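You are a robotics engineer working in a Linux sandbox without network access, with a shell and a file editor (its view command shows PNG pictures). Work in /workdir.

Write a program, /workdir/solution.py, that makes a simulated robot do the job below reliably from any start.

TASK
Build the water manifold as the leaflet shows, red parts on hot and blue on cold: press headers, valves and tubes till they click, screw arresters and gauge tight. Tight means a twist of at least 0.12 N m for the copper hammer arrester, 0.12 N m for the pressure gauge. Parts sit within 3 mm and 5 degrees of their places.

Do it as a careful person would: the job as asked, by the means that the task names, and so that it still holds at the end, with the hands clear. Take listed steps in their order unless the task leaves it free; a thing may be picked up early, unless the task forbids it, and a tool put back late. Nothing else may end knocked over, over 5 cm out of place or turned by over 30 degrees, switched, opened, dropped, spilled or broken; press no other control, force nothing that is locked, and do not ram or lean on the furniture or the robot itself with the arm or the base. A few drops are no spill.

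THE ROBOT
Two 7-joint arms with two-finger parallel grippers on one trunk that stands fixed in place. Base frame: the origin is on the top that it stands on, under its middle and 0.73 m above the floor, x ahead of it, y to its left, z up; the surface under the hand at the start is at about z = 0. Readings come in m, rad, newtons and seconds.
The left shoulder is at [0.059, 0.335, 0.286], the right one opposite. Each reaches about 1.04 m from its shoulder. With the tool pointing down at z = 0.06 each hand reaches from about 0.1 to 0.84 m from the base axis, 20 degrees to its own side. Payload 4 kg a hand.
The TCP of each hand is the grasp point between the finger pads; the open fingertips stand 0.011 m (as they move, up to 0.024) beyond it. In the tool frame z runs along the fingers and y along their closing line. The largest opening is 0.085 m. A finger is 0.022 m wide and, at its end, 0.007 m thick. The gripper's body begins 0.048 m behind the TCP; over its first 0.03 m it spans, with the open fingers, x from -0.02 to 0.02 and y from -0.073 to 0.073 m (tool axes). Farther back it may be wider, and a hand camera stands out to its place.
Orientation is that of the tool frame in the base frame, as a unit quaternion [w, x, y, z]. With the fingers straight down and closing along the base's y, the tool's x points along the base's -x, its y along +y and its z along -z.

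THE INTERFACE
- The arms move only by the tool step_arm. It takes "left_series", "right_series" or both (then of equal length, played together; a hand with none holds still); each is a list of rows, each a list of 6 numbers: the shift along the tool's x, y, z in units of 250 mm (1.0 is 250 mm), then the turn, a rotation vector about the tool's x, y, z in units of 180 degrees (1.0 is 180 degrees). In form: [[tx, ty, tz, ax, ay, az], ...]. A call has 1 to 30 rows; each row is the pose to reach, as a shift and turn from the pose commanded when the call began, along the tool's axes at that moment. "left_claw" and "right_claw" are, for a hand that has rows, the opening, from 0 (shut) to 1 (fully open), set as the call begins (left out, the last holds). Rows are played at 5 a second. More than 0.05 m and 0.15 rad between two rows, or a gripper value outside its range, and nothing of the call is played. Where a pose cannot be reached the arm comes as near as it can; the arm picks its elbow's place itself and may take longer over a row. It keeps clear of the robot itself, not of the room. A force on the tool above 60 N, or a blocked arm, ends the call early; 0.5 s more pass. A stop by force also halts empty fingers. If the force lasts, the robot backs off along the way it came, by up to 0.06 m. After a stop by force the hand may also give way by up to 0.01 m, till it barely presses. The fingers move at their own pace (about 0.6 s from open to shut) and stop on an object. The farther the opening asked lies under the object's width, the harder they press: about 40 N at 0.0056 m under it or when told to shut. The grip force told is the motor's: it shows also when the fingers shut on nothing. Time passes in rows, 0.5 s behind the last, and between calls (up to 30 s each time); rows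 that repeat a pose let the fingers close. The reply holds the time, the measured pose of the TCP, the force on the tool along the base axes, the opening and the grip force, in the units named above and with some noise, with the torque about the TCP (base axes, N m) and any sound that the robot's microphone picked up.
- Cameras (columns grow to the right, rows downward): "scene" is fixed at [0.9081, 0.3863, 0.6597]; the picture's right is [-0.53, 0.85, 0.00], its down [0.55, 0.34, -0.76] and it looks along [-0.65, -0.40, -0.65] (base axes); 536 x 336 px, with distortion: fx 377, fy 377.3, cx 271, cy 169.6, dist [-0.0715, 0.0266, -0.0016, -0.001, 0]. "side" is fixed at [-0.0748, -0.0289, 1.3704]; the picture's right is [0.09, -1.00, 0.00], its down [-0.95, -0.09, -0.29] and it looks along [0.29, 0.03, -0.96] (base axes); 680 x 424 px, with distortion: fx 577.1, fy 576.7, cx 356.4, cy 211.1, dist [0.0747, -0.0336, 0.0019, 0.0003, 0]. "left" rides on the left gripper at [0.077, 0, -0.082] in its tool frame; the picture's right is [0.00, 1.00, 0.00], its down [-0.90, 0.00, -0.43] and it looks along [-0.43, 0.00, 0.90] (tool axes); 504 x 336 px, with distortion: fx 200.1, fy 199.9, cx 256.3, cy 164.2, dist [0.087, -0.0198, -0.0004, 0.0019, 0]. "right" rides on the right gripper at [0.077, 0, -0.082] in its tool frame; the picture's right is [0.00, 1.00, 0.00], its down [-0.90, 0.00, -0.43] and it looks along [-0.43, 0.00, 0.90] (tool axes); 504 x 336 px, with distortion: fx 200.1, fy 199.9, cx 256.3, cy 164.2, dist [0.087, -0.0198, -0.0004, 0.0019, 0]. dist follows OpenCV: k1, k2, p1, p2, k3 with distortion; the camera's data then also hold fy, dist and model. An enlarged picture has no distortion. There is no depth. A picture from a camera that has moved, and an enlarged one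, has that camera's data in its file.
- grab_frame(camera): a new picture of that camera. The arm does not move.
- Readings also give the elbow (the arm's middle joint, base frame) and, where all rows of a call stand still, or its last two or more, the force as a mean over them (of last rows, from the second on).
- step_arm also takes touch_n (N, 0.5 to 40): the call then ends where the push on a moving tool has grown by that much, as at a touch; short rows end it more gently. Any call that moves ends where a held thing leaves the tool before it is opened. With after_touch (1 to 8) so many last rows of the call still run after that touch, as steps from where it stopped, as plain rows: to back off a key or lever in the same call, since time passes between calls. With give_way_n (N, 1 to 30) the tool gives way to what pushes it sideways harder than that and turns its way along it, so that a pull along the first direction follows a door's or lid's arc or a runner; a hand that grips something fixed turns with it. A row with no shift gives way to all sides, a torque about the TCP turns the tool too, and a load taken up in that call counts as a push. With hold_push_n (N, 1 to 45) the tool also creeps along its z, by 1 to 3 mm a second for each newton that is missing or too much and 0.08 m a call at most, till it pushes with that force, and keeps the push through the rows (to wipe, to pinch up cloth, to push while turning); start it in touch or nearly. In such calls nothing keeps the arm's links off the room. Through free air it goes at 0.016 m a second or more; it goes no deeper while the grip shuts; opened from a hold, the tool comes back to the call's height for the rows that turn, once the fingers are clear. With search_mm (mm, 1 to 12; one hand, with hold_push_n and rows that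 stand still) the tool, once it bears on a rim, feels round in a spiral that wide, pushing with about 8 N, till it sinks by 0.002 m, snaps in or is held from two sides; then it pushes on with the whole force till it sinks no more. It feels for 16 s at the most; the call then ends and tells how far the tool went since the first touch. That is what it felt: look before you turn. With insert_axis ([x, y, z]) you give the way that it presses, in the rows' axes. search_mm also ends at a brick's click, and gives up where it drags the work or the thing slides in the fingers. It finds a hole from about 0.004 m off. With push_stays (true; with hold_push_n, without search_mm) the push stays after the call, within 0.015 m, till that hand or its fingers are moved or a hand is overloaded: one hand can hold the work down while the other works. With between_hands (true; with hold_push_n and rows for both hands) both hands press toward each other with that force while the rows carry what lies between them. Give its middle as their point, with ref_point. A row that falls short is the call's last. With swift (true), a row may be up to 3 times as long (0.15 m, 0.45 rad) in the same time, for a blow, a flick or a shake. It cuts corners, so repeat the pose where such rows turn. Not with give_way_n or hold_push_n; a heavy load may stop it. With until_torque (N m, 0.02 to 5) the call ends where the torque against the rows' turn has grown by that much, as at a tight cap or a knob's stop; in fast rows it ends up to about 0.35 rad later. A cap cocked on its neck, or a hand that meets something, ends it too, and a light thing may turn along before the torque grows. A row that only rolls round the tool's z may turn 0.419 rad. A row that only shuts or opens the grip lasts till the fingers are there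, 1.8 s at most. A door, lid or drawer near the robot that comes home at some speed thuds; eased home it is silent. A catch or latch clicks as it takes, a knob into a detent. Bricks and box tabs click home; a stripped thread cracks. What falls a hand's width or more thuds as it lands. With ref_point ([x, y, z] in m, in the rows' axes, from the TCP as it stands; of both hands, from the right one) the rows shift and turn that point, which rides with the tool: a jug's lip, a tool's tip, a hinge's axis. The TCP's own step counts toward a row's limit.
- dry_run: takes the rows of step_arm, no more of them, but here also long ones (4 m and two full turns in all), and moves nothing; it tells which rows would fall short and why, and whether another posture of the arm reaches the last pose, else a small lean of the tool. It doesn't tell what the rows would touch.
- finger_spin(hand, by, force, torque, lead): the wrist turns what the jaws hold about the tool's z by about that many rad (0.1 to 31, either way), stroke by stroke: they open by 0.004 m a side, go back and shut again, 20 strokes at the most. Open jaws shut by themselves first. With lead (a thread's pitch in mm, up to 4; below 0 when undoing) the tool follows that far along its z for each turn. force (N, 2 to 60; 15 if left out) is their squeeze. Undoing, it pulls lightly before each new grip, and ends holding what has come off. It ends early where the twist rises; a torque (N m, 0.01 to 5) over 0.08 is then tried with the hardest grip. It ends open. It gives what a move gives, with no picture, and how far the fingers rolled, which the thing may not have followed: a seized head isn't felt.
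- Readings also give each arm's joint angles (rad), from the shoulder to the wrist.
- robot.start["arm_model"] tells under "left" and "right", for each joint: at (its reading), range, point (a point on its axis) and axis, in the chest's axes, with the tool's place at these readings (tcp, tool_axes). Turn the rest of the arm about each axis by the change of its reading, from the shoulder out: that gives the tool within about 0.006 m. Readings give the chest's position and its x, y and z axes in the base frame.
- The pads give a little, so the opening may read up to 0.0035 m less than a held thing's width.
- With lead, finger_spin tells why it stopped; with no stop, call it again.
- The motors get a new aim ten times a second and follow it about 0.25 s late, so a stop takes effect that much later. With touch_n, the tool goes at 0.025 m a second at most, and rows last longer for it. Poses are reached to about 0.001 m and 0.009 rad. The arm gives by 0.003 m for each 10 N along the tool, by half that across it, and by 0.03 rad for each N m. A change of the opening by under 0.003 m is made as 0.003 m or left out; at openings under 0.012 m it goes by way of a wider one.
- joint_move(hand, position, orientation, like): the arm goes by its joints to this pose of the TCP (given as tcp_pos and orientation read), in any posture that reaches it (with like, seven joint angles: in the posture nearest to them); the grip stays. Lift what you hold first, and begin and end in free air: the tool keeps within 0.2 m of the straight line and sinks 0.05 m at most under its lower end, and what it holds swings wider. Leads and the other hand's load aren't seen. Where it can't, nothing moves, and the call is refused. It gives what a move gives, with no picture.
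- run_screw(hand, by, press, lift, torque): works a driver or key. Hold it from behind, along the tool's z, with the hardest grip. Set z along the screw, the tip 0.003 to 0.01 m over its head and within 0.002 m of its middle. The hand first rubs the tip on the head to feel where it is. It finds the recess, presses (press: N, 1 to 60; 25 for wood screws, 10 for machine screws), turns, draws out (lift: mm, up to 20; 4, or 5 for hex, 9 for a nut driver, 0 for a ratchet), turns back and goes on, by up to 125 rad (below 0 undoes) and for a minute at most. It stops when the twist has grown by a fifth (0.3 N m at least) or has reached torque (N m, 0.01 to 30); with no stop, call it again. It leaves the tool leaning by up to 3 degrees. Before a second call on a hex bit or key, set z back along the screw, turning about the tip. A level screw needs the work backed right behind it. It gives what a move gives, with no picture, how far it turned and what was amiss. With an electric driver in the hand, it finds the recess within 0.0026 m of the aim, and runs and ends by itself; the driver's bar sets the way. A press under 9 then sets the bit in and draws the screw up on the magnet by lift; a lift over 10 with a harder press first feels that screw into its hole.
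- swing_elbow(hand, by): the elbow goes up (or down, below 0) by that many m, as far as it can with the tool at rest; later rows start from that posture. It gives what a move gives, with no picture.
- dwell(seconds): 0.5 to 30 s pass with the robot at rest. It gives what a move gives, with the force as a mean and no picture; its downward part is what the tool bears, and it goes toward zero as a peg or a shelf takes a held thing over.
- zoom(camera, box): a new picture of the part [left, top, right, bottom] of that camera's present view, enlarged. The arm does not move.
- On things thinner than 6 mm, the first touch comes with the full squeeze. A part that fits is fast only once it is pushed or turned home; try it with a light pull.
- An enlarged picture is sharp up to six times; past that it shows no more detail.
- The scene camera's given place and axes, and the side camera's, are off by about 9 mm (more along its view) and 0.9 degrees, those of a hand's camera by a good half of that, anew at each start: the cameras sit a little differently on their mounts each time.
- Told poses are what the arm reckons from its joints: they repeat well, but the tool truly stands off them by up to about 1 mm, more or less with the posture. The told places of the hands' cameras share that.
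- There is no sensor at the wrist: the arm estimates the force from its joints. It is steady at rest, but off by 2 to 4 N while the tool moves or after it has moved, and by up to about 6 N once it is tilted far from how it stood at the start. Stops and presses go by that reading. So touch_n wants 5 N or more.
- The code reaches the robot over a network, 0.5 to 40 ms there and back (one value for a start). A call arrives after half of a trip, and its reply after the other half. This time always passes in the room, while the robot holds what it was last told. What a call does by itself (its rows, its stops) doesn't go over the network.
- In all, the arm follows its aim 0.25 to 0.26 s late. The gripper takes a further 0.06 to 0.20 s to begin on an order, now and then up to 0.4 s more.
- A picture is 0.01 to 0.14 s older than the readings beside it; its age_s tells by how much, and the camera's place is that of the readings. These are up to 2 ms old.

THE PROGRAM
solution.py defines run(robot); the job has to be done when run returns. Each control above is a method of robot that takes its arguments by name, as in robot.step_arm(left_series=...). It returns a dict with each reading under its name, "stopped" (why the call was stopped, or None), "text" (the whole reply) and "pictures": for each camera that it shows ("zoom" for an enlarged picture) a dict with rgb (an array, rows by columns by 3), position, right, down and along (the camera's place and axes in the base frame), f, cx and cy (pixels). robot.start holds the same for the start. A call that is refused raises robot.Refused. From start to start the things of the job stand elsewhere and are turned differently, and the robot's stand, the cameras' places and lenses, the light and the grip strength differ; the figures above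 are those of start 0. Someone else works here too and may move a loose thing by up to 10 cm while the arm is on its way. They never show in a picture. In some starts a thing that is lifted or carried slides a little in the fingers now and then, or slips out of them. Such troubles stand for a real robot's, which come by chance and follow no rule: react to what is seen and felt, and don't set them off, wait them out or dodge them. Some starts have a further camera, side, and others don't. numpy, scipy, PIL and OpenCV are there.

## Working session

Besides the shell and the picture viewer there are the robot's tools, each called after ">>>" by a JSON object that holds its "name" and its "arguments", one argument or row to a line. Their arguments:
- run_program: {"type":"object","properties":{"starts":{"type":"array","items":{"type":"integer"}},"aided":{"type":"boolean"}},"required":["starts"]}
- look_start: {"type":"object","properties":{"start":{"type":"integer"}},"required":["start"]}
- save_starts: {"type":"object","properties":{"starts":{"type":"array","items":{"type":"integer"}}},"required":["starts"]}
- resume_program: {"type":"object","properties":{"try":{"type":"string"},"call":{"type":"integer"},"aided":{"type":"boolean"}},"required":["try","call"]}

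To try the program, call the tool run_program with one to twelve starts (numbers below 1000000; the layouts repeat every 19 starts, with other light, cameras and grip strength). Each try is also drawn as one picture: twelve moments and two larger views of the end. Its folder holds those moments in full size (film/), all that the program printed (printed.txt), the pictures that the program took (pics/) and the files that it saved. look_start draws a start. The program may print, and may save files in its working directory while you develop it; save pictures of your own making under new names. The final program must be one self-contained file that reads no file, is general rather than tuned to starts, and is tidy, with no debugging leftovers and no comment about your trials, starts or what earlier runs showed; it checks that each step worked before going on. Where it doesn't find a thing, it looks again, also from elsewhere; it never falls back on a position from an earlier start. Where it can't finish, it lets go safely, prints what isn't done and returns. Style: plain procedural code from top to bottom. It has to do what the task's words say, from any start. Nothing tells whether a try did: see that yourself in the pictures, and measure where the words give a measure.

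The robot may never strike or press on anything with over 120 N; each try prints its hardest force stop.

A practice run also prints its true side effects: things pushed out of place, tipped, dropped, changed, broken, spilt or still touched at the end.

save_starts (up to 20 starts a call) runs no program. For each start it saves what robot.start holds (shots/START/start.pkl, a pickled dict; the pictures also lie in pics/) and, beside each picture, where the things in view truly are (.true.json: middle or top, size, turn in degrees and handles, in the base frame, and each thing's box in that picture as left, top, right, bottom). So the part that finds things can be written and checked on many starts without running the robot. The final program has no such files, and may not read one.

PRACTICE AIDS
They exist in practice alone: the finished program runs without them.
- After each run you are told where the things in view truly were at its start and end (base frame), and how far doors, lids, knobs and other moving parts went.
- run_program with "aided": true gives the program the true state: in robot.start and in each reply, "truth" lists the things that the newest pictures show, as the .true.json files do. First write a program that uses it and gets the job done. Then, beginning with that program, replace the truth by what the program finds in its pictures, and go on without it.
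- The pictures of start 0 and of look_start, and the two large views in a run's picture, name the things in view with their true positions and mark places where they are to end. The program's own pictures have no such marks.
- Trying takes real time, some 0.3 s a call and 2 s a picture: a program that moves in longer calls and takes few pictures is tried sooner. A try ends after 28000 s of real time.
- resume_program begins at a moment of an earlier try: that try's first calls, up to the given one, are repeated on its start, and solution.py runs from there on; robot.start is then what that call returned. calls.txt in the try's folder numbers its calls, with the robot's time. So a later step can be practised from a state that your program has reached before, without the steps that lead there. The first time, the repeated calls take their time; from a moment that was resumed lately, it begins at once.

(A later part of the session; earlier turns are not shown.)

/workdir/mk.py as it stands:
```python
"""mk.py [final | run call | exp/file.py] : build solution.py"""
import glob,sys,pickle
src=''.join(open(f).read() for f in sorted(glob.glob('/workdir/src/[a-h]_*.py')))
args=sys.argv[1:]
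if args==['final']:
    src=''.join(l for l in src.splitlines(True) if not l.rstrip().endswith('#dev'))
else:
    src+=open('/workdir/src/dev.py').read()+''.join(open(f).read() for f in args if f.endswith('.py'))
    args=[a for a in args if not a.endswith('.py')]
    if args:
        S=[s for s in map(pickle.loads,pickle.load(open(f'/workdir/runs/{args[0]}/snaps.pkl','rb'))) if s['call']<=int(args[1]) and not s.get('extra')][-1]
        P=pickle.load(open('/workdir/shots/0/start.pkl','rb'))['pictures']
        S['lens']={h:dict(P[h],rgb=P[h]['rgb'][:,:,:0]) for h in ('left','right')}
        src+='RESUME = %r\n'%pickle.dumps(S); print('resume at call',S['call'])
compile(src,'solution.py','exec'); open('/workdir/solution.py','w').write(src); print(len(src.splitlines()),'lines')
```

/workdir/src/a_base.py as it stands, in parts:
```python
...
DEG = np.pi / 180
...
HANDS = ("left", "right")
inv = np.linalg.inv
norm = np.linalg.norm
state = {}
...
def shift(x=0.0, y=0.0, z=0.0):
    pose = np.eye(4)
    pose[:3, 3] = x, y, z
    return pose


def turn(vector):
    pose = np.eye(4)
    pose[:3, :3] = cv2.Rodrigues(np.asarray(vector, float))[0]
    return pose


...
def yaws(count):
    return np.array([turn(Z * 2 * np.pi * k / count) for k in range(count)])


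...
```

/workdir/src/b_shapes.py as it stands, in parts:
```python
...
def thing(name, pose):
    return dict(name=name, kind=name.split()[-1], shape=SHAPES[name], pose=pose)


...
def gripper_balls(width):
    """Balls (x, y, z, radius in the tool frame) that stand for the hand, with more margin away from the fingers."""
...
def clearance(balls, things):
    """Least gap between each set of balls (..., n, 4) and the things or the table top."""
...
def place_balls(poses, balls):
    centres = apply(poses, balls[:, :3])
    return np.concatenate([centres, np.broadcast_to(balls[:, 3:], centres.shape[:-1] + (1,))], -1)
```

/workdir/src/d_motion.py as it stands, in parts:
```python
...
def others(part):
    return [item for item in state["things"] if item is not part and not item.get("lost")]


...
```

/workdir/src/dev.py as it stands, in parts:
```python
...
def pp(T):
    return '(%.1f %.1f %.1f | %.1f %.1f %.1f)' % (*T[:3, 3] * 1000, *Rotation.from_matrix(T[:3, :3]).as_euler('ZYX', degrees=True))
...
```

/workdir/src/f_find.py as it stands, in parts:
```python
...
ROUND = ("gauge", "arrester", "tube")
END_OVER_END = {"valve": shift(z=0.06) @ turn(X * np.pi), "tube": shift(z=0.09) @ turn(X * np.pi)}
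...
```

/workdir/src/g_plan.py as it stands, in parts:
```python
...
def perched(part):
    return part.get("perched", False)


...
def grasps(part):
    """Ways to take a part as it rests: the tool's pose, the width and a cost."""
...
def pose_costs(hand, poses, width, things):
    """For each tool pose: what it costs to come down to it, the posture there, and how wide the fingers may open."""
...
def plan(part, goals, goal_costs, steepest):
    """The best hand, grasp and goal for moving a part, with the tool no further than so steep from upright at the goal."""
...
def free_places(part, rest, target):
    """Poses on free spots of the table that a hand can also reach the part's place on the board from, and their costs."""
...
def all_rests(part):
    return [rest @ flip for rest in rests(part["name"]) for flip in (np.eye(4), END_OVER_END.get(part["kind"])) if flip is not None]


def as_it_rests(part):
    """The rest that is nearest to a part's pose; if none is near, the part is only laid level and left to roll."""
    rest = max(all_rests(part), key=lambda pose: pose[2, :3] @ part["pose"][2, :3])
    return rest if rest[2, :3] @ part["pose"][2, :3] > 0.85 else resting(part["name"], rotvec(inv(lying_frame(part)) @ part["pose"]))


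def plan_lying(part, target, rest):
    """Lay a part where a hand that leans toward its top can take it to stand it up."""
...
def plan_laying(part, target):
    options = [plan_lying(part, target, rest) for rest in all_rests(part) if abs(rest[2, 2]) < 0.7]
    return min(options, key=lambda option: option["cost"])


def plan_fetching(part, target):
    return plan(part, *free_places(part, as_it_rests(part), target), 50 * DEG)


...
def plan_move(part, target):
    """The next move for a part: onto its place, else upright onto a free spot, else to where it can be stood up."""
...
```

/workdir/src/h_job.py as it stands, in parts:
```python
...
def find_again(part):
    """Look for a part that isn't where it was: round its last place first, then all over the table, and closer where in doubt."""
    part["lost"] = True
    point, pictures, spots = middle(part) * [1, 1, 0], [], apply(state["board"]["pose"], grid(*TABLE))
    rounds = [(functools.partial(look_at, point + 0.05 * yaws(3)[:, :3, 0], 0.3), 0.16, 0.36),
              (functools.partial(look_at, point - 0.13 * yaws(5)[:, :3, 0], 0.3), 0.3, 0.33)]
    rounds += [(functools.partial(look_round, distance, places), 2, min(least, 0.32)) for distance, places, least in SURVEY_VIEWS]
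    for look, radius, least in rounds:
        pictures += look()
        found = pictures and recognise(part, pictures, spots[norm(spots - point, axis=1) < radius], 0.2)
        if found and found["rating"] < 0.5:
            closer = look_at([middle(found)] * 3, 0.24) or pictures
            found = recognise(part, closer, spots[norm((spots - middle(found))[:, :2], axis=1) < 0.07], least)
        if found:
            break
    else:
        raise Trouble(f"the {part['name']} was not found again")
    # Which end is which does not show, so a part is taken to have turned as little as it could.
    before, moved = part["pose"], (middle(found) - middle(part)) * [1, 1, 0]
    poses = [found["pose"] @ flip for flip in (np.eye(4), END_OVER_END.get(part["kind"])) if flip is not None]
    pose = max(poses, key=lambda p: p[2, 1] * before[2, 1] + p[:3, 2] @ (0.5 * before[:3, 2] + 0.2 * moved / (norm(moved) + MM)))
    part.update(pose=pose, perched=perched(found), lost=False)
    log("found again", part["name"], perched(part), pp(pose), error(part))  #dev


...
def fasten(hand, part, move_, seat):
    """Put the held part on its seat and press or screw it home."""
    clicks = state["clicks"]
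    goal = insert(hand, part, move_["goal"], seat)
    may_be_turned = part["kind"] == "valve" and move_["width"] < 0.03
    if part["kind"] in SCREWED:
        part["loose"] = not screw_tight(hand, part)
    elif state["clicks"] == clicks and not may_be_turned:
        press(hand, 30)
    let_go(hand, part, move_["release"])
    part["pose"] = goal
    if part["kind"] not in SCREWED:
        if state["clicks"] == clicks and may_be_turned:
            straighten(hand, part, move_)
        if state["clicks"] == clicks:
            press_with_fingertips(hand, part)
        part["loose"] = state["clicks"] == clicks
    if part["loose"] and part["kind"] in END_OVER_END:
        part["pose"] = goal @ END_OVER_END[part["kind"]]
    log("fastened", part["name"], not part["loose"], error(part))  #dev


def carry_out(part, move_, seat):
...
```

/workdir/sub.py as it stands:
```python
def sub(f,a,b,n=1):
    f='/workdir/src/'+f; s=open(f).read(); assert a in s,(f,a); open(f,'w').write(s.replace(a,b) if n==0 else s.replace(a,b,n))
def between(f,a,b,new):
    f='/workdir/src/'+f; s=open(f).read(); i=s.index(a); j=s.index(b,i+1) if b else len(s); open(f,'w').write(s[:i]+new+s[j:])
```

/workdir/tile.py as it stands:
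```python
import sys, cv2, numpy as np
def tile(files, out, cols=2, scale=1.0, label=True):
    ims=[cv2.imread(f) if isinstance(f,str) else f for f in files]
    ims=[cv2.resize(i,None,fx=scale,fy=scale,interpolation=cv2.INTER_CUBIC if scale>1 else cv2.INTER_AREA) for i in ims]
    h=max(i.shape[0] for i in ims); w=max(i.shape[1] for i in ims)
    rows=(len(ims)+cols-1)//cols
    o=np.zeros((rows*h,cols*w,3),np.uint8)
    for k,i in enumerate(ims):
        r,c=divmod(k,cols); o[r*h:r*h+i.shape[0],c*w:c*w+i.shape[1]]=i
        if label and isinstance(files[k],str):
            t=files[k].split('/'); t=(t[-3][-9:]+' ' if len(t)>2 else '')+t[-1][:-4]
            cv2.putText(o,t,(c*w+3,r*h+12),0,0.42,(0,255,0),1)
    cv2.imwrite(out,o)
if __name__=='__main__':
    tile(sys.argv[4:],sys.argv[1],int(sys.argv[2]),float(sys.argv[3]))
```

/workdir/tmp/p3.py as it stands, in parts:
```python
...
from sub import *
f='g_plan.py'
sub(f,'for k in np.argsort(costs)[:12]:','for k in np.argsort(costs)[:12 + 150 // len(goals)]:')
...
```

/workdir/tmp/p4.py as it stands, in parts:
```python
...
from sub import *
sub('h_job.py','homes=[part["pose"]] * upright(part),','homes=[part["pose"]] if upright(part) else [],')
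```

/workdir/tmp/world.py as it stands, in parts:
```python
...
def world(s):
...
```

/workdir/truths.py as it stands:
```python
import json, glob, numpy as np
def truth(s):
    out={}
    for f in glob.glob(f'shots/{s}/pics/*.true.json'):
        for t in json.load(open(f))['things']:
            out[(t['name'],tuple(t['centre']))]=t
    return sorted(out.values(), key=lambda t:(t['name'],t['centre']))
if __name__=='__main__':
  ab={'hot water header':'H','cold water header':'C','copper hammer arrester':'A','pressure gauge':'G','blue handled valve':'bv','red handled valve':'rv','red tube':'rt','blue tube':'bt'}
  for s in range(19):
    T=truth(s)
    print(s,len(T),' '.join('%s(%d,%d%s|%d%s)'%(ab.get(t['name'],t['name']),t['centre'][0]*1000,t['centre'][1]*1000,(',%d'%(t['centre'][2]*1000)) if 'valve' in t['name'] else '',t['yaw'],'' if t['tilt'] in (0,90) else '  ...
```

```bash
cd /workdir && cat > tmp/q.py <<'E'
exec(open('/workdir/vis.py').read())
exec(open('/workdir/tmp/world.py').read())
world(6); state.pop('hand',None)
state['things']=[t for t in state['things'] if not t.get('loose')]
part=dict(thing('red tube',shift(0.195,-0.153)@END_OVER_END['tube']),loose=True); state['things'].append(part)
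target=shift(0.242,0.05,0.094)
for rest in all_rests(part):
    if abs(rest[2,2])<0.7:
        goals,costs=free_places(part,rest,target)
        holds=[(cost,inv(rest)@pose,width) for pose,width,cost in grasps(dict(part,pose=rest))]
        print(np.isfinite(costs).sum(), len(holds), sorted({round(h[1][2,2],2) for h in holds}))
        print(plan_lying(part,target,rest)['cost'])
E
python tmp/q.py
```

```text
126 110 [np.float64(-0.64), np.float64(-0.5), np.float64(-0.34), np.float64(-0.17), np.float64(0.0), np.float64(0.17), np.float64(0.34), np.float64(0.5), np.float64(0.64)]
inf
126 110 [np.float64(-0.64), np.float64(-0.5), np.float64(-0.34), np.float64(-0.17), np.float64(0.0), np.float64(0.17), np.float64(0.34), np.float64(0.5), np.float64(0.64)]
inf
```

```bash
cd /workdir && cat >> tmp/q.py <<'E'
rest=all_rests(part)[2]; goals,costs=free_places(part,rest,target); goals=goals[np.isfinite(costs)]
ways=[(p,w,inv(part['pose'])@p) for p,w,c in grasps(part)]
ways=[w for w in ways if (goals[0]@w[2])[2,2]<-0.5]; print(len(ways))
for p,w,h in ways[:8]:
    print(pp(p), (goals[0]@h)[2,2].round(2), [pose_costs(hd,p[None],w,others(part))[0].round(1) for hd in HANDS], [pose_costs(hd,goals@h,w,others(part))[0].min().round(1) for hd in HANDS], clearance(place_balls((goals[0]@h)[None],gripper_balls(w)),[])*1000, clearance(place_balls(p[None],gripper_balls(w)),others(part))*1000)
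E
python tmp/q.py | tail -9
```

```text
24
(181.8 -145.4 50.7 | 150.0 55.0 -180.0) -0.71 [array([inf]), array([inf])] [np.float64(inf), np.float64(inf)] [-5.22] [-67.609]
(174.7 -141.3 56.4 | 150.0 55.0 -180.0) -0.71 [array([inf]), array([inf])] [np.float64(inf), np.float64(inf)] [1.874] [-71.705]
(184.6 -147.0 54.3 | 150.0 40.0 -180.0) -0.56 [array([inf]), array([inf])] [np.float64(inf), np.float64(inf)] [-6.138] [-38.628]
(179.0 -143.8 62.0 | 150.0 40.0 -180.0) -0.56 [array([inf]), array([inf])] [np.float64(inf), np.float64(inf)] [-0.571] [-41.842]
(179.7 -153.0 50.7 | -180.0 55.0 -180.0) -0.82 [array([inf]), array([inf])] [np.float64(inf), np.float64(inf)] [0.776] [19.297]
(171.5 -153.0 56.4 | -180.0 55.0 -180.0) -0.82 [array([inf]), array([inf])] [np.float64(0.0), np.float64(0.0)] [8.967] [25.032]
(183.0 -153.0 54.3 | -180.0 40.0 -180.0) -0.64 [array([inf]), array([inf])] [np.float64(inf), np.float64(inf)] [-0.283] [32.333]
(176.6 -153.0 62.0 | -180.0 40.0 -180.0) -0.64 [array([inf]), array([inf])] [np.float64(0.1), np.float64(0.0)] [6.145] [39.994]
```

```bash
cd /workdir && python - <<'E'
from sub import *
sub('g_plan.py','''    options = [plan_lying(part, target, rest) for rest in all_rests(part) if abs(rest[2, 2]) < 0.7]
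''','''    rolls = yaws(12)[:6 if part["kind"] in ROUND else 1]
    options = [plan_lying(part, target, rest @ roll) for rest in all_rests(part) if abs(rest[2, 2]) < 0.7 for roll in rolls]
''')
sub('g_plan.py','''    return plan(part, *free_places(part, as_it_rests(part), target), 50 * DEG)
''','''    """Bring a part out into the open as it rests; each time to another spot and facing another way."""
    goals, costs = free_places(part, as_it_rests(part), target)
    return plan(part, goals, costs + np.random.default_rng(len(part["detours"])).uniform(0, 3, len(costs)), 50 * DEG)
''')
sub('h_job.py','''    if part["loose"] and part["kind"] in END_OVER_END:
        part["pose"] = goal @ END_OVER_END[part["kind"]]
''','''    if part["loose"] and part["kind"] in END_OVER_END:
        # It only clicks the right way up, and its two ends look alike.
        part["pose"] = goal @ END_OVER_END[part["kind"]] if part.get("doubtful") else goal
        part["doubtful"] = not part.get("doubtful")
''')
sub('h_job.py','''    part.update(pose=pose, perched=perched(found), lost=False)
''','''    doubtful = part.get("doubtful") or norm(pose - before) > 0.1
    part.update(pose=pose, perched=perched(found), lost=False, doubtful=doubtful)
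''')
E
python tmp/q.py >/dev/null; cat > tmp/q2.py <<'E'
exec(open('/workdir/tmp/q.py').read().split('for rest in all_rests')[0])
t0=time.time(); m=plan_move(part,target); print(m['by'],m['cost'],pp(m['goal']),time.time()-t0)
part['pose']=m['goal']; m=plan_move(part,target); print(m['by'],m['cost'],pp(m['goal']))
# upside down on its valve
state['things']+= [thing('red header',shift(0.242,0.077,0.018)),thing('blue header',shift(0.328,0.077,0.018))]+[thing('red valve',shift(x,y,0.052)@turn(Z*np.pi)) for x,y in ((.242,.05),(.242,.105),(.242,.16),(.328,.077),(.328,.132))]+[thing('arrester',shift(.242,-.005,.052)),thing('blue tube',shift(.328,.077,.094))]
part['pose']=target@END_OVER_END['tube']
for _ in range(4):
    m=plan_move(part,target); print(m['by'],m['cost'],pp(m['goal'])); part['pose']=m['goal']
    if m['aim']=='place': break
E
python tmp/q2.py; python mk.py
```

```text
plan_laying 2.167934501788563 (187.2 -108.7 8.0 | 10.0 -60.0 90.0) 11.76069688796997
plan_standing 1.9840384598848284 (195.0 -153.0 0.0 | -20.0 0.0 0.0)
plan_laying 2.8535338859858417 (457.5 6.0 8.0 | -30.0 0.0 90.0)
plan_standing 1.8693453479900186 (435.0 -33.0 0.0 | -40.0 0.0 0.0)
plan_mounting 0.18749582233710516 (242.0 50.0 94.0 | 0.0 0.0 0.0)
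1792 lines
```

>>> {"name": "run_program", "arguments": {
  "starts": [1,3,5,7,8,10,11,14,16,17,18],
  "aided": true
}}

```text
start 1: the program ran to its end; ended at 1416 s after 572 calls; force stops 0; side effects: none; picture: runs/023_start1/film.png
truly, at the start (base frame, m): hot water header middle [0.396, -0.002, 0.026], turned -86.0 degrees; cold water header middle [0.458, 0.004, 0.026], turned -90.0 degrees; copper hammer arrester middle [0.49, 0.236, 0.014], turned -125.0 degrees; copper hammer arrester middle [0.405, -0.32, 0.014], turned -41.0 degrees; pressure gauge middle [0.311, -0.219, 0.024], turned -48.0 degrees; blue handled valve middle [0.104, -0.125, 0.011], turned -135.0 degrees; blue handled valve middle [0.099, -0.216, 0.011], turned -12.0 degrees; blue handled valve middle [0.297, -0.371, 0.011], turned -156.0 degrees; red handled valve middle [0.459, 0.33, 0.011], turned -108.0 degrees; red handled valve middle [0.161, 0.217, 0.011], turned 172.0 degrees; red handled valve middle [0.151, 0.111, 0.011], turned 2.0 degrees; red tube middle [0.24, 0.342, 0.051], turned -90.0 degrees; red tube middle [0.3, 0.342, 0.051], turned -90.0 degrees; red tube middle [0.36, 0.342, 0.051], turned -90.0 degrees; blue tube middle [0.24, -0.288, 0.051], turned -90.0 degrees; blue tube middle [0.3, -0.288, 0.051], turned -90.0 degrees
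truly, at the end (base frame, m): hot water header middle [0.242, 0.027, 0.044], turned -90.0 degrees; cold water header middle [0.328, 0.027, 0.044], turned -90.0 degrees; copper hammer arrester middle [0.242, -0.056, 0.102], turned -117.0 degrees; copper hammer arrester middle [0.328, -0.028, 0.102], turned 95.0 degrees; pressure gauge middle [0.328, -0.083, 0.076], turned -49.0 degrees; blue handled valve middle [0.322, 0.027, 0.082], turned -90.0 degrees; blue handled valve middle [0.322, 0.082, 0.082], turned -89.0 degrees; blue handled valve middle [0.322, 0.137, 0.082], turned -91.0 degrees; red handled valve middle [0.236, 0.109, 0.082], turned -90.0 degrees; red handled valve middle [0.236, 0.054, 0.082], turned -90.0 degrees; red handled valve middle [0.236, -0.001, 0.082], turned -89.0 degrees; red tube middle [0.242, -0.001, 0.139], turned -90.0 degrees; red tube middle [0.242, 0.054, 0.139], turned -179.0 degrees; red tube middle [0.242, 0.109, 0.139], turned -150.0 degrees; blue tube middle [0.328, 0.137, 0.139], turned -90.0 degrees; blue tube middle [0.328, 0.027, 0.139], turned -30.0 degrees
The manifold is built.

start 3: the program ran to its end; ended at 1427 s after 585 calls; force stops 0; side effects: none; picture: runs/023_start3/film.png
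truly, at the start (base frame, m): hot water header middle [0.395, 0.106, 0.026], turned -98.0 degrees; cold water header middle [0.468, 0.035, 0.026], turned -89.0 degrees; copper hammer arrester middle [0.514, 0.359, 0.014], turned -74.0 degrees; copper hammer arrester middle [0.272, -0.121, 0.014], turned 8.0 degrees; pressure gauge middle [0.404, -0.294, 0.024], turned -95.0 degrees; blue handled valve middle [0.165, -0.104, 0.011], turned -170.0 degrees; blue handled valve middle [0.143, -0.225, 0.011], turned 98.0 degrees; blue handled valve middle [0.186, -0.348, 0.011], turned -47.0 degrees; red handled valve middle [0.18, 0.071, 0.012], turned -24.0 degrees; red handled valve middle [0.406, 0.306, 0.011], turned 167.0 degrees; red handled valve middle [0.232, 0.286, 0.011], turned 168.0 degrees; red tube middle [0.24, 0.392, 0.051], turned -90.0 degrees; red tube middle [0.3, 0.392, 0.051], turned -90.0 degrees; red tube middle [0.36, 0.392, 0.051], turned -90.0 degrees; blue tube middle [0.24, -0.238, 0.051], turned -90.0 degrees; blue tube middle [0.3, -0.238, 0.051], turned -90.0 degrees
truly, at the end (base frame, m): hot water header middle [0.242, 0.077, 0.044], turned -90.0 degrees; cold water header middle [0.328, 0.077, 0.044], turned -90.0 degrees; copper hammer arrester middle [0.242, -0.005, 0.102], turned -119.0 degrees; copper hammer arrester middle [0.328, 0.022, 0.102], turned 61.0 degrees; pressure gauge middle [0.328, -0.033, 0.076], turned -41.0 degrees; blue handled valve middle [0.322, 0.077, 0.082], turned -91.0 degrees; blue handled valve middle [0.322, 0.132, 0.082], turned -90.0 degrees; blue handled valve middle [0.321, 0.187, 0.082], turned -89.0 degrees; red handled valve middle [0.236, 0.049, 0.082], turned -89.0 degrees; red handled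 valve middle [0.235, 0.159, 0.082], turned -89.0 degrees; red handled valve middle [0.236, 0.104, 0.082], turned -90.0 degrees; red tube middle [0.242, 0.05, 0.139], turned -60.0 degrees; red tube middle [0.242, 0.105, 0.139], turned -180.0 degrees; red tube middle [0.242, 0.16, 0.139], turned -120.0 degrees; blue tube middle [0.328, 0.187, 0.139], turned -89.0 degrees; blue tube middle [0.328, 0.077, 0.139], turned -89.0 degrees
The manifold is built.

start 5: the program ran to its end; ended at 1577 s after 630 calls; force stops 0; side effects: none; picture: runs/023_start5/film.png
truly, at the start (base frame, m): hot water header middle [0.4, 0.012, 0.015], turned -97.0 degrees; cold water header middle [0.479, -0.006, 0.026], turned -89.0 degrees; copper hammer arrester middle [0.41, 0.169, 0.014], turned 56.0 degrees; copper hammer arrester middle [0.321, -0.235, 0.014], turned -160.0 degrees; pressure gauge middle [0.328, -0.152, 0.024], turned -99.0 degrees; blue handled valve middle [0.462, -0.272, 0.011], turned 22.0 degrees; blue handled valve middle [0.153, 0.052, 0.011], turned -15.0 degrees; blue handled valve middle [0.239, -0.222, 0.011], turned -70.0 degrees; red handled valve middle [0.194, 0.302, 0.011], turned 109.0 degrees; red handled valve middle [0.339, 0.258, 0.011], turned -46.0 degrees; red handled valve middle [0.427, 0.294, 0.011], turned 12.0 degrees; red tube middle [0.24, 0.342, 0.051], turned -90.0 degrees; red tube middle [0.3, 0.342, 0.051], turned -90.0 degrees; red tube middle [0.36, 0.342, 0.051], turned -90.0 degrees; blue tube middle [0.24, -0.288, 0.051], turned -90.0 degrees; blue tube middle [0.3, -0.288, 0.051], turned -90.0 degrees
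truly, at the end (base frame, m): hot water header middle [0.242, 0.027, 0.044], turned -90.0 degrees; cold water header middle [0.328, 0.027, 0.044], turned -90.0 degrees; copper hammer arrester middle [0.242, -0.056, 0.102], turned 1.0 degrees; copper hammer arrester middle [0.328, -0.028, 0.102], turned -177.0 degrees; pressure gauge middle [0.328, -0.083, 0.076], turned -105.0 degrees; blue handled valve middle [0.322, 0.137, 0.082], turned -90.0 degrees; blue handled valve middle [0.322, 0.027, 0.082], turned -90.0 degrees; blue handled valve middle [0.322, 0.082, 0.082], turned -90.0 degrees; red handled valve middle [0.236, 0.054, 0.082], turned -90.0 degrees; red handled valve middle [0.236, -0.001, 0.082], turned -89.0 degrees; red handled valve middle [0.236, 0.109, 0.082], turned -90.0 degrees; red tube middle [0.242, -0.001, 0.139], turned -91.0 degrees; red tube middle [0.242, 0.054, 0.139], turned 179.0 degrees; red tube middle [0.242, 0.109, 0.139], turned -151.0 degrees; blue tube middle [0.328, 0.137, 0.139], turned -2.0 degrees; blue tube middle [0.328, 0.082, 0.139], turned -121.0 degrees
Trying again: the left arm was stopped on its way: stopped (left hand): the held thing left the tool; the commanded pose is now the measured one
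The manifold is built.

start 7: the program ran to its end; ended at 1426 s after 579 calls; force stops 0; side effects: none; picture: runs/023_start7/film.png
truly, at the start (base frame, m): hot water header middle [0.404, 0.083, 0.026], turned -95.0 degrees; cold water header middle [0.473, -0.007, 0.026], turned -90.0 degrees; copper hammer arrester middle [0.115, 0.195, 0.014], turned 132.0 degrees; copper hammer arrester middle [0.445, -0.326, 0.014], turned 29.0 degrees; pressure gauge middle [0.386, -0.197, 0.024], turned -111.0 degrees; blue handled valve middle [0.116, -0.063, 0.011], turned 110.0 degrees; blue handled valve middle [0.277, -0.177, 0.011], turned 113.0 degrees; blue handled valve middle [0.131, -0.232, 0.011], turned -66.0 degrees; red handled valve middle [0.55, 0.313, 0.011], turned -115.0 degrees; red handled valve middle [0.243, 0.244, 0.011], turned -14.0 degrees; red handled valve middle [0.442, 0.34, 0.011], turned -167.0 degrees; red tube middle [0.24, 0.342, 0.051], turned -90.0 degrees; red tube middle [0.3, 0.342, 0.051], turned -90.0 degrees; red tube middle [0.36, 0.342, 0.051], turned -90.0 degrees; blue tube middle [0.24, -0.288, 0.051], turned -90.0 degrees; blue tube middle [0.3, -0.288, 0.051], turned -90.0 degrees
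truly, at the end (base frame, m): hot water header middle [0.242, 0.027, 0.044], turned -90.0 degrees; cold water header middle [0.328, 0.027, 0.044], turned -90.0 degrees; copper hammer arrester middle [0.328, -0.028, 0.102], turned -27.0 degrees; copper hammer arrester middle [0.242, -0.056, 0.102], turned 120.0 degrees; pressure gauge middle [0.328, -0.083, 0.076], turned -136.0 degrees; blue handled valve middle [0.322, 0.082, 0.082], turned -90.0 degrees; blue handled valve middle [0.322, 0.027, 0.082], turned -91.0 degrees; blue handled valve middle [0.322, 0.137, 0.082], turned -90.0 degrees; red handled valve middle [0.236, 0.109, 0.082], turned -89.0 degrees; red handled valve middle [0.236, 0.0, 0.082], turned -91.0 degrees; red handled valve middle [0.236, 0.055, 0.082], turned -91.0 degrees; red tube middle [0.242, -0.001, 0.139], turned -90.0 degrees; red tube middle [0.242, 0.054, 0.139], turned 180.0 degrees; red tube middle [0.242, 0.109, 0.139], turned -150.0 degrees; blue tube middle [0.328, 0.137, 0.139], turned -120.0 degrees; blue tube middle [0.328, 0.027, 0.139], turned -120.0 degrees
Trying again: the blue valve slipped out of the fingers
Trying again: the grip on the blue valve failed
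The manifold is built.

start 8: the program ran to its end; ended at 1410 s after 565 calls; force stops 0; side effects: none; picture: runs/023_start8/film.png
truly, at the start (base frame, m): hot water header middle [0.405, 0.062, 0.026], turned -91.0 degrees; cold water header middle [0.455, 0.038, 0.026], turned -90.0 degrees; copper hammer arrester middle [0.52, 0.338, 0.014], turned -3.0 degrees; copper hammer arrester middle [0.433, -0.178, 0.014], turned -80.0 degrees; pressure gauge middle [0.566, -0.283, 0.024], turned 154.0 degrees; blue handled valve middle [0.473, -0.34, 0.011], turned -38.0 degrees; blue handled valve middle [0.232, -0.343, 0.011], turned 52.0 degrees; blue handled valve middle [0.141, -0.177, 0.011], turned 14.0 degrees; red handled valve middle [0.161, 0.166, 0.011], turned 29.0 degrees; red handled valve middle [0.361, 0.286, 0.011], turned -71.0 degrees; red handled valve middle [0.183, 0.002, 0.011], turned -3.0 degrees; red tube middle [0.24, 0.342, 0.051], turned -90.0 degrees; red tube middle [0.3, 0.342, 0.051], turned -90.0 degrees; red tube middle [0.36, 0.342, 0.051], turned -90.0 degrees; blue tube middle [0.24, -0.288, 0.051], turned -90.0 degrees; blue tube middle [0.3, -0.288, 0.051], turned -90.0 degrees
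truly, at the end (base frame, m): hot water header middle [0.242, 0.027, 0.044], turned -90.0 degrees; cold water header middle [0.328, 0.027, 0.044], turned -90.0 degrees; copper hammer arrester middle [0.242, -0.056, 0.102], turned 0.0 degrees; copper hammer arrester middle [0.328, -0.028, 0.102], turned 0.0 degrees; pressure gauge middle [0.328, -0.083, 0.076], turned -167.0 degrees; blue handled valve middle [0.322, 0.137, 0.082], turned -89.0 degrees; blue handled valve middle [0.322, 0.082, 0.082], turned -90.0 degrees; blue handled valve middle [0.322, 0.027, 0.082], turned -90.0 degrees; red handled valve middle [0.236, 0.054, 0.082], turned -90.0 degrees; red handled valve middle [0.236, 0.109, 0.082], turned -90.0 degrees; red handled valve middle [0.236, -0.001, 0.082], turned -89.0 degrees; red tube middle [0.242, -0.001, 0.139], turned -30.0 degrees; red tube middle [0.242, 0.054, 0.139], turned -180.0 degrees; red tube middle [0.242, 0.109, 0.139], turned 179.0 degrees; blue tube middle [0.328, 0.137, 0.139], turned -30.0 degrees; blue tube middle [0.328, 0.082, 0.139], turned -120.0 degrees
Trying again: the grip on the blue valve failed
The manifold is built.

start 10: the program ran to its end; ended at 1534 s after 637 calls; force stops 0; side effects: none; picture: runs/023_start10/film.png
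truly, at the start (base frame, m): hot water header middle [0.396, 0.007, 0.026], turned -84.0 degrees; cold water header middle [0.461, 0.029, 0.026], turned -92.0 degrees; copper hammer arrester middle [0.177, 0.22, 0.014], turned -19.0 degrees; copper hammer arrester middle [0.07, -0.216, 0.014], turned 44.0 degrees; pressure gauge middle [0.224, -0.37, 0.024], turned -146.0 degrees; blue handled valve middle [0.545, -0.311, 0.011], turned 135.0 degrees; blue handled valve middle [0.342, -0.175, 0.011], turned -110.0 degrees; blue handled valve middle [0.161, -0.097, 0.011], turned 139.0 degrees; red handled valve middle [0.183, 0.34, 0.011], turned 46.0 degrees; red handled valve middle [0.404, 0.239, 0.011], turned 122.0 degrees; red handled valve middle [0.514, 0.33, 0.011], turned -111.0 degrees; red tube middle [0.24, 0.342, 0.051], turned -90.0 degrees; red tube middle [0.3, 0.342, 0.051], turned -90.0 degrees; red tube middle [0.36, 0.342, 0.051], turned -90.0 degrees; blue tube middle [0.24, -0.288, 0.051], turned -90.0 degrees; blue tube middle [0.3, -0.288, 0.051], turned -90.0 degrees
truly, at the end (base frame, m): hot water header middle [0.242, 0.027, 0.044], turned -90.0 degrees; cold water header middle [0.328, 0.027, 0.044], turned -90.0 degrees; copper hammer arrester middle [0.328, -0.028, 0.102], turned -127.0 degrees; copper hammer arrester middle [0.242, -0.056, 0.102], turned 99.0 degrees; pressure gauge middle [0.328, -0.083, 0.076], turned -165.0 degrees; blue handled valve middle [0.322, 0.137, 0.082], turned -90.0 degrees; blue handled valve middle [0.322, 0.027, 0.082], turned -89.0 degrees; blue handled valve middle [0.322, 0.082, 0.082], turned -90.0 degrees; red handled valve middle [0.236, 0.054, 0.082], turned -90.0 degrees; red handled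 valve middle [0.236, -0.001, 0.082], turned -89.0 degrees; red handled valve middle [0.236, 0.11, 0.082], turned -91.0 degrees; red tube middle [0.242, -0.001, 0.139], turned -91.0 degrees; red tube middle [0.242, 0.054, 0.139], turned 179.0 degrees; red tube middle [0.242, 0.109, 0.139], turned 180.0 degrees; blue tube middle [0.328, 0.137, 0.139], turned 0.0 degrees; blue tube middle [0.328, 0.027, 0.139], turned -60.0 degrees
The manifold is built.

start 11: the program ran to its end; ended at 1429 s after 590 calls; force stops 0; side effects: none; picture: runs/023_start11/film.png
truly, at the start (base frame, m): hot water header middle [0.401, 0.01, 0.015], turned 87.0 degrees; cold water header middle [0.476, 0.01, 0.026], turned -92.0 degrees; copper hammer arrester middle [0.479, 0.262, 0.014], turned 16.0 degrees; copper hammer arrester middle [0.36, -0.36, 0.014], turned -28.0 degrees; pressure gauge middle [0.442, -0.282, 0.024], turned 23.0 degrees; blue handled valve middle [0.564, -0.254, 0.011], turned -161.0 degrees; blue handled valve middle [0.167, 0.014, 0.011], turned -147.0 degrees; blue handled valve middle [0.464, -0.19, 0.011], turned 79.0 degrees; red handled valve middle [0.18, 0.142, 0.011], turned -16.0 degrees; red handled valve middle [0.357, 0.221, 0.011], turned -41.0 degrees; red handled valve middle [0.205, 0.258, 0.011], turned -153.0 degrees; red tube middle [0.24, 0.342, 0.051], turned -90.0 degrees; red tube middle [0.3, 0.342, 0.051], turned -90.0 degrees; red tube middle [0.36, 0.342, 0.051], turned -90.0 degrees; blue tube middle [0.24, -0.288, 0.051], turned -90.0 degrees; blue tube middle [0.3, -0.288, 0.051], turned -90.0 degrees
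truly, at the end (base frame, m): hot water header middle [0.242, 0.027, 0.044], turned -90.0 degrees; cold water header middle [0.328, 0.027, 0.044], turned -90.0 degrees; copper hammer arrester middle [0.328, -0.028, 0.102], turned -89.0 degrees; copper hammer arrester middle [0.242, -0.055, 0.102], turned 3.0 degrees; pressure gauge middle [0.328, -0.083, 0.076], turned 63.0 degrees; blue handled valve middle [0.322, 0.137, 0.082], turned -90.0 degrees; blue handled valve middle [0.322, 0.027, 0.082], turned -89.0 degrees; blue handled valve middle [0.322, 0.082, 0.082], turned -90.0 degrees; red handled valve middle [0.236, -0.001, 0.082], turned -90.0 degrees; red handled valve middle [0.236, 0.11, 0.082], turned -90.0 degrees; red handled valve middle [0.236, 0.055, 0.082], turned -91.0 degrees; red tube middle [0.242, 0.0, 0.139], turned -91.0 degrees; red tube middle [0.242, 0.055, 0.139], turned 179.0 degrees; red tube middle [0.242, 0.11, 0.139], turned -121.0 degrees; blue tube middle [0.328, 0.137, 0.139], turned -90.0 degrees; blue tube middle [0.328, 0.027, 0.139], turned -120.0 degrees
The manifold is built.

start 14: the program ran to its end; ended at 1681 s after 672 calls; force stops 0; side effects: none; picture: runs/023_start14/film.png
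truly, at the start (base frame, m): hot water header middle [0.385, 0.011, 0.026], turned -90.0 degrees; cold water header middle [0.47, 0.075, 0.026], turned -88.0 degrees; copper hammer arrester middle [0.48, 0.298, 0.014], turned -154.0 degrees; copper hammer arrester middle [0.441, -0.141, 0.014], turned 98.0 degrees; pressure gauge middle [0.611, -0.278, 0.024], turned 17.0 degrees; blue handled valve middle [0.112, -0.144, 0.011], turned -10.0 degrees; blue handled valve middle [0.314, -0.369, 0.011], turned -156.0 degrees; blue handled valve middle [0.237, -0.189, 0.011], turned -17.0 degrees; red handled valve middle [0.162, 0.157, 0.011], turned 122.0 degrees; red handled valve middle [0.267, 0.229, 0.011], turned -155.0 degrees; red handled valve middle [0.161, 0.291, 0.011], turned -165.0 degrees; red tube middle [0.24, 0.342, 0.051], turned -90.0 degrees; red tube middle [0.3, 0.342, 0.051], turned -90.0 degrees; red tube middle [0.36, 0.342, 0.051], turned -90.0 degrees; blue tube middle [0.24, -0.288, 0.051], turned -90.0 degrees; blue tube middle [0.3, -0.288, 0.051], turned -90.0 degrees
truly, at the end (base frame, m): hot water header middle [0.242, 0.027, 0.044], turned -90.0 degrees; cold water header middle [0.328, 0.027, 0.044], turned -90.0 degrees; copper hammer arrester middle [0.242, -0.056, 0.102], turned 132.0 degrees; copper hammer arrester middle [0.328, -0.028, 0.102], turned 122.0 degrees; pressure gauge middle [0.328, -0.083, 0.076], turned -113.0 degrees; blue handled valve middle [0.322, 0.082, 0.082], turned -89.0 degrees; blue handled valve middle [0.322, 0.137, 0.082], turned -90.0 degrees; blue handled valve middle [0.322, 0.027, 0.082], turned -89.0 degrees; red handled valve middle [0.236, -0.001, 0.082], turned -90.0 degrees;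 red handled valve middle [0.236, 0.054, 0.082], turned -90.0 degrees; red handled valve middle [0.235, 0.109, 0.082], turned -89.0 degrees; red tube middle [0.242, -0.001, 0.139], turned -90.0 degrees; red tube middle [0.242, 0.054, 0.139], turned -163.0 degrees; red tube middle [0.242, 0.109, 0.139], turned -120.0 degrees; blue tube middle [0.328, 0.137, 0.139], turned -61.0 degrees; blue tube middle [0.328, 0.082, 0.139], turned -90.0 degrees
Trying again: the gauge slipped out of the fingers
Trying again: the left arm was stopped on its way: stopped (left hand): the held thing left the tool; the commanded pose is now the measured one
The manifold is built.

start 16: the program ran to its end; ended at 1355 s after 558 calls; force stops 0; side effects: none; picture: runs/023_start16/film.png
truly, at the start (base frame, m): hot water header middle [0.409, 0.083, 0.026], turned -94.0 degrees; cold water header middle [0.484, 0.106, 0.026], turned -93.0 degrees; copper hammer arrester middle [0.482, 0.335, 0.014], turned 80.0 degrees; copper hammer arrester middle [0.526, -0.168, 0.014], turned 89.0 degrees; pressure gauge middle [0.41, -0.255, 0.024], turned 55.0 degrees; blue handled valve middle [0.182, -0.203, 0.011], turned 6.0 degrees; blue handled valve middle [0.205, -0.302, 0.011], turned -171.0 degrees; blue handled valve middle [0.4, -0.12, 0.011], turned -36.0 degrees; red handled valve middle [0.406, 0.387, 0.011], turned -73.0 degrees; red handled valve middle [0.164, 0.272, 0.011], turned -145.0 degrees; red handled valve middle [0.394, 0.255, 0.011], turned -159.0 degrees; red tube middle [0.24, 0.442, 0.051], turned -90.0 degrees; red tube middle [0.3, 0.442, 0.051], turned -90.0 degrees; red tube middle [0.36, 0.442, 0.051], turned -90.0 degrees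; blue tube middle [0.24, -0.188, 0.051], turned -90.0 degrees; blue tube middle [0.3, -0.188, 0.051], turned -90.0 degrees
truly, at the end (base frame, m): hot water header middle [0.242, 0.127, 0.044], turned -90.0 degrees; cold water header middle [0.328, 0.127, 0.044], turned -90.0 degrees; copper hammer arrester middle [0.328, 0.072, 0.102], turned 31.0 degrees; copper hammer arrester middle [0.242, 0.044, 0.102], turned 150.0 degrees; pressure gauge middle [0.328, 0.017, 0.076], turned -2.0 degrees; blue handled valve middle [0.322, 0.182, 0.082], turned -90.0 degrees; blue handled valve middle [0.322, 0.237, 0.082], turned -89.0 degrees; blue handled valve middle [0.322, 0.127, 0.082], turned -90.0 degrees; red handled valve middle [0.236, 0.21, 0.082], turned -90.0 degrees; red handled valve middle [0.236, 0.099, 0.082], turned -89.0 degrees; red handled valve middle [0.236, 0.154, 0.082], turned -90.0 degrees; red tube middle [0.242, 0.099, 0.139], turned -91.0 degrees; red tube middle [0.242, 0.154, 0.139], turned -121.0 degrees; red tube middle [0.242, 0.209, 0.139], turned -150.0 degrees; blue tube middle [0.328, 0.237, 0.139], turned -29.0 degrees; blue tube middle [0.328, 0.127, 0.139], turned -89.0 degrees
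The manifold is built.

start 17: the program ran to its end; ended at 1502 s after 609 calls; force stops 0; side effects: none; picture: runs/023_start17/film.png
truly, at the start (base frame, m): hot water header middle [0.409, 0.049, 0.026], turned -89.0 degrees; cold water header middle [0.469, 0.099, 0.026], turned -94.0 degrees; copper hammer arrester middle [0.538, 0.319, 0.014], turned 10.0 degrees; copper hammer arrester middle [0.133, -0.186, 0.014], turned 47.0 degrees; pressure gauge middle [0.397, -0.351, 0.024], turned -14.0 degrees; blue handled valve middle [0.436, -0.259, 0.011], turned 161.0 degrees; blue handled valve middle [0.256, -0.226, 0.011], turned 7.0 degrees; blue handled valve middle [0.325, -0.165, 0.011], turned 139.0 degrees; red handled valve middle [0.23, 0.24, 0.011], turned 32.0 degrees; red handled valve middle [0.007, 0.159, 0.011], turned 129.0 degrees; red handled valve middle [0.183, 0.147, 0.011], turned 7.0 degrees; red tube middle [0.24, 0.342, 0.051], turned -90.0 degrees; red tube middle [0.3, 0.342, 0.051], turned -90.0 degrees; red tube middle [0.36, 0.342, 0.051], turned -90.0 degrees; blue tube middle [0.24, -0.288, 0.051], turned -90.0 degrees; blue tube middle [0.3, -0.288, 0.051], turned -90.0 degrees
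truly, at the end (base frame, m): hot water header middle [0.242, 0.027, 0.044], turned -90.0 degrees; cold water header middle [0.328, 0.027, 0.044], turned -90.0 degrees; copper hammer arrester middle [0.242, -0.056, 0.102], turned -116.0 degrees; copper hammer arrester middle [0.328, -0.028, 0.102], turned -34.0 degrees; pressure gauge middle [0.328, -0.083, 0.076], turned 14.0 degrees; blue handled valve middle [0.322, 0.137, 0.082], turned -91.0 degrees; blue handled valve middle [0.322, 0.082, 0.082], turned -89.0 degrees; blue handled valve middle [0.322, 0.027, 0.082], turned -91.0 degrees; red handled valve middle [0.236, 0.054, 0.082], turned -90.0 degrees; red handled valve middle [0.236, 0.109, 0.082], turned -90.0 degrees; red handled valve middle [0.236, -0.001, 0.082], turned -89.0 degrees; red tube middle [0.242, -0.001, 0.139], turned -90.0 degrees; red tube middle [0.242, 0.054, 0.139], turned -180.0 degrees; red tube middle [0.242, 0.109, 0.139], turned -150.0 degrees; blue tube middle [0.328, 0.137, 0.139], turned -31.0 degrees; blue tube middle [0.328, 0.082, 0.139], turned -90.0 degrees
The manifold is built.

start 18: the program ran to its end; ended at 1366 s after 576 calls; force stops 0; side effects: none; picture: runs/023_start18/film.png
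truly, at the start (base frame, m): hot water header middle [0.383, 0.43, 0.026], turned -90.0 degrees; cold water header middle [0.467, 0.426, 0.026], turned -94.0 degrees; copper hammer arrester middle [0.077, 0.62, 0.014], turned -78.0 degrees; copper hammer arrester middle [0.3, 0.178, 0.014], turned 175.0 degrees; pressure gauge middle [0.485, 0.087, 0.024], turned -130.0 degrees; blue handled valve middle [0.182, 0.318, 0.011], turned -13.0 degrees; blue handled valve middle [0.234, 0.048, 0.011], turned -179.0 degrees; blue handled valve middle [0.43, 0.227, 0.011], turned -78.0 degrees; red handled valve middle [0.117, 0.504, 0.011], turned 21.0 degrees; red handled valve middle [0.181, 0.389, 0.011], turned -11.0 degrees; red handled valve middle [0.389, 0.612, 0.011], turned 152.0 degrees; red tube middle [0.24, 0.742, 0.051], turned -90.0 degrees; red tube middle [0.3, 0.742, 0.051], turned -90.0 degrees; red tube middle [0.36, 0.742, 0.051], turned -90.0 degrees; blue tube middle [0.24, 0.112, 0.051], turned -90.0 degrees; blue tube middle [0.3, 0.112, 0.051], turned -90.0 degrees
truly, at the end (base frame, m): hot water header middle [0.242, 0.427, 0.044], turned -90.0 degrees; cold water header middle [0.328, 0.427, 0.044], turned -90.0 degrees; copper hammer arrester middle [0.242, 0.344, 0.102], turned -28.0 degrees; copper hammer arrester middle [0.328, 0.372, 0.102], turned 91.0 degrees; pressure gauge middle [0.328, 0.317, 0.076], turned -135.0 degrees; blue handled valve middle [0.322, 0.427, 0.082], turned -90.0 degrees; blue handled valve middle [0.322, 0.537, 0.082], turned -91.0 degrees; blue handled valve middle [0.322, 0.482, 0.082], turned -91.0 degrees; red handled valve middle [0.236, 0.509, 0.082], turned -89.0 degrees; red handled valve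 middle [0.236, 0.399, 0.082], turned -90.0 degrees; red handled valve middle [0.236, 0.454, 0.082], turned -90.0 degrees; red tube middle [0.242, 0.399, 0.139], turned -60.0 degrees; red tube middle [0.242, 0.454, 0.139], turned -60.0 degrees; red tube middle [0.242, 0.509, 0.139], turned -60.0 degrees; blue tube middle [0.328, 0.537, 0.139], turned 60.0 degrees; blue tube middle [0.328, 0.427, 0.139], turned -60.0 degrees
The manifold is built.
```

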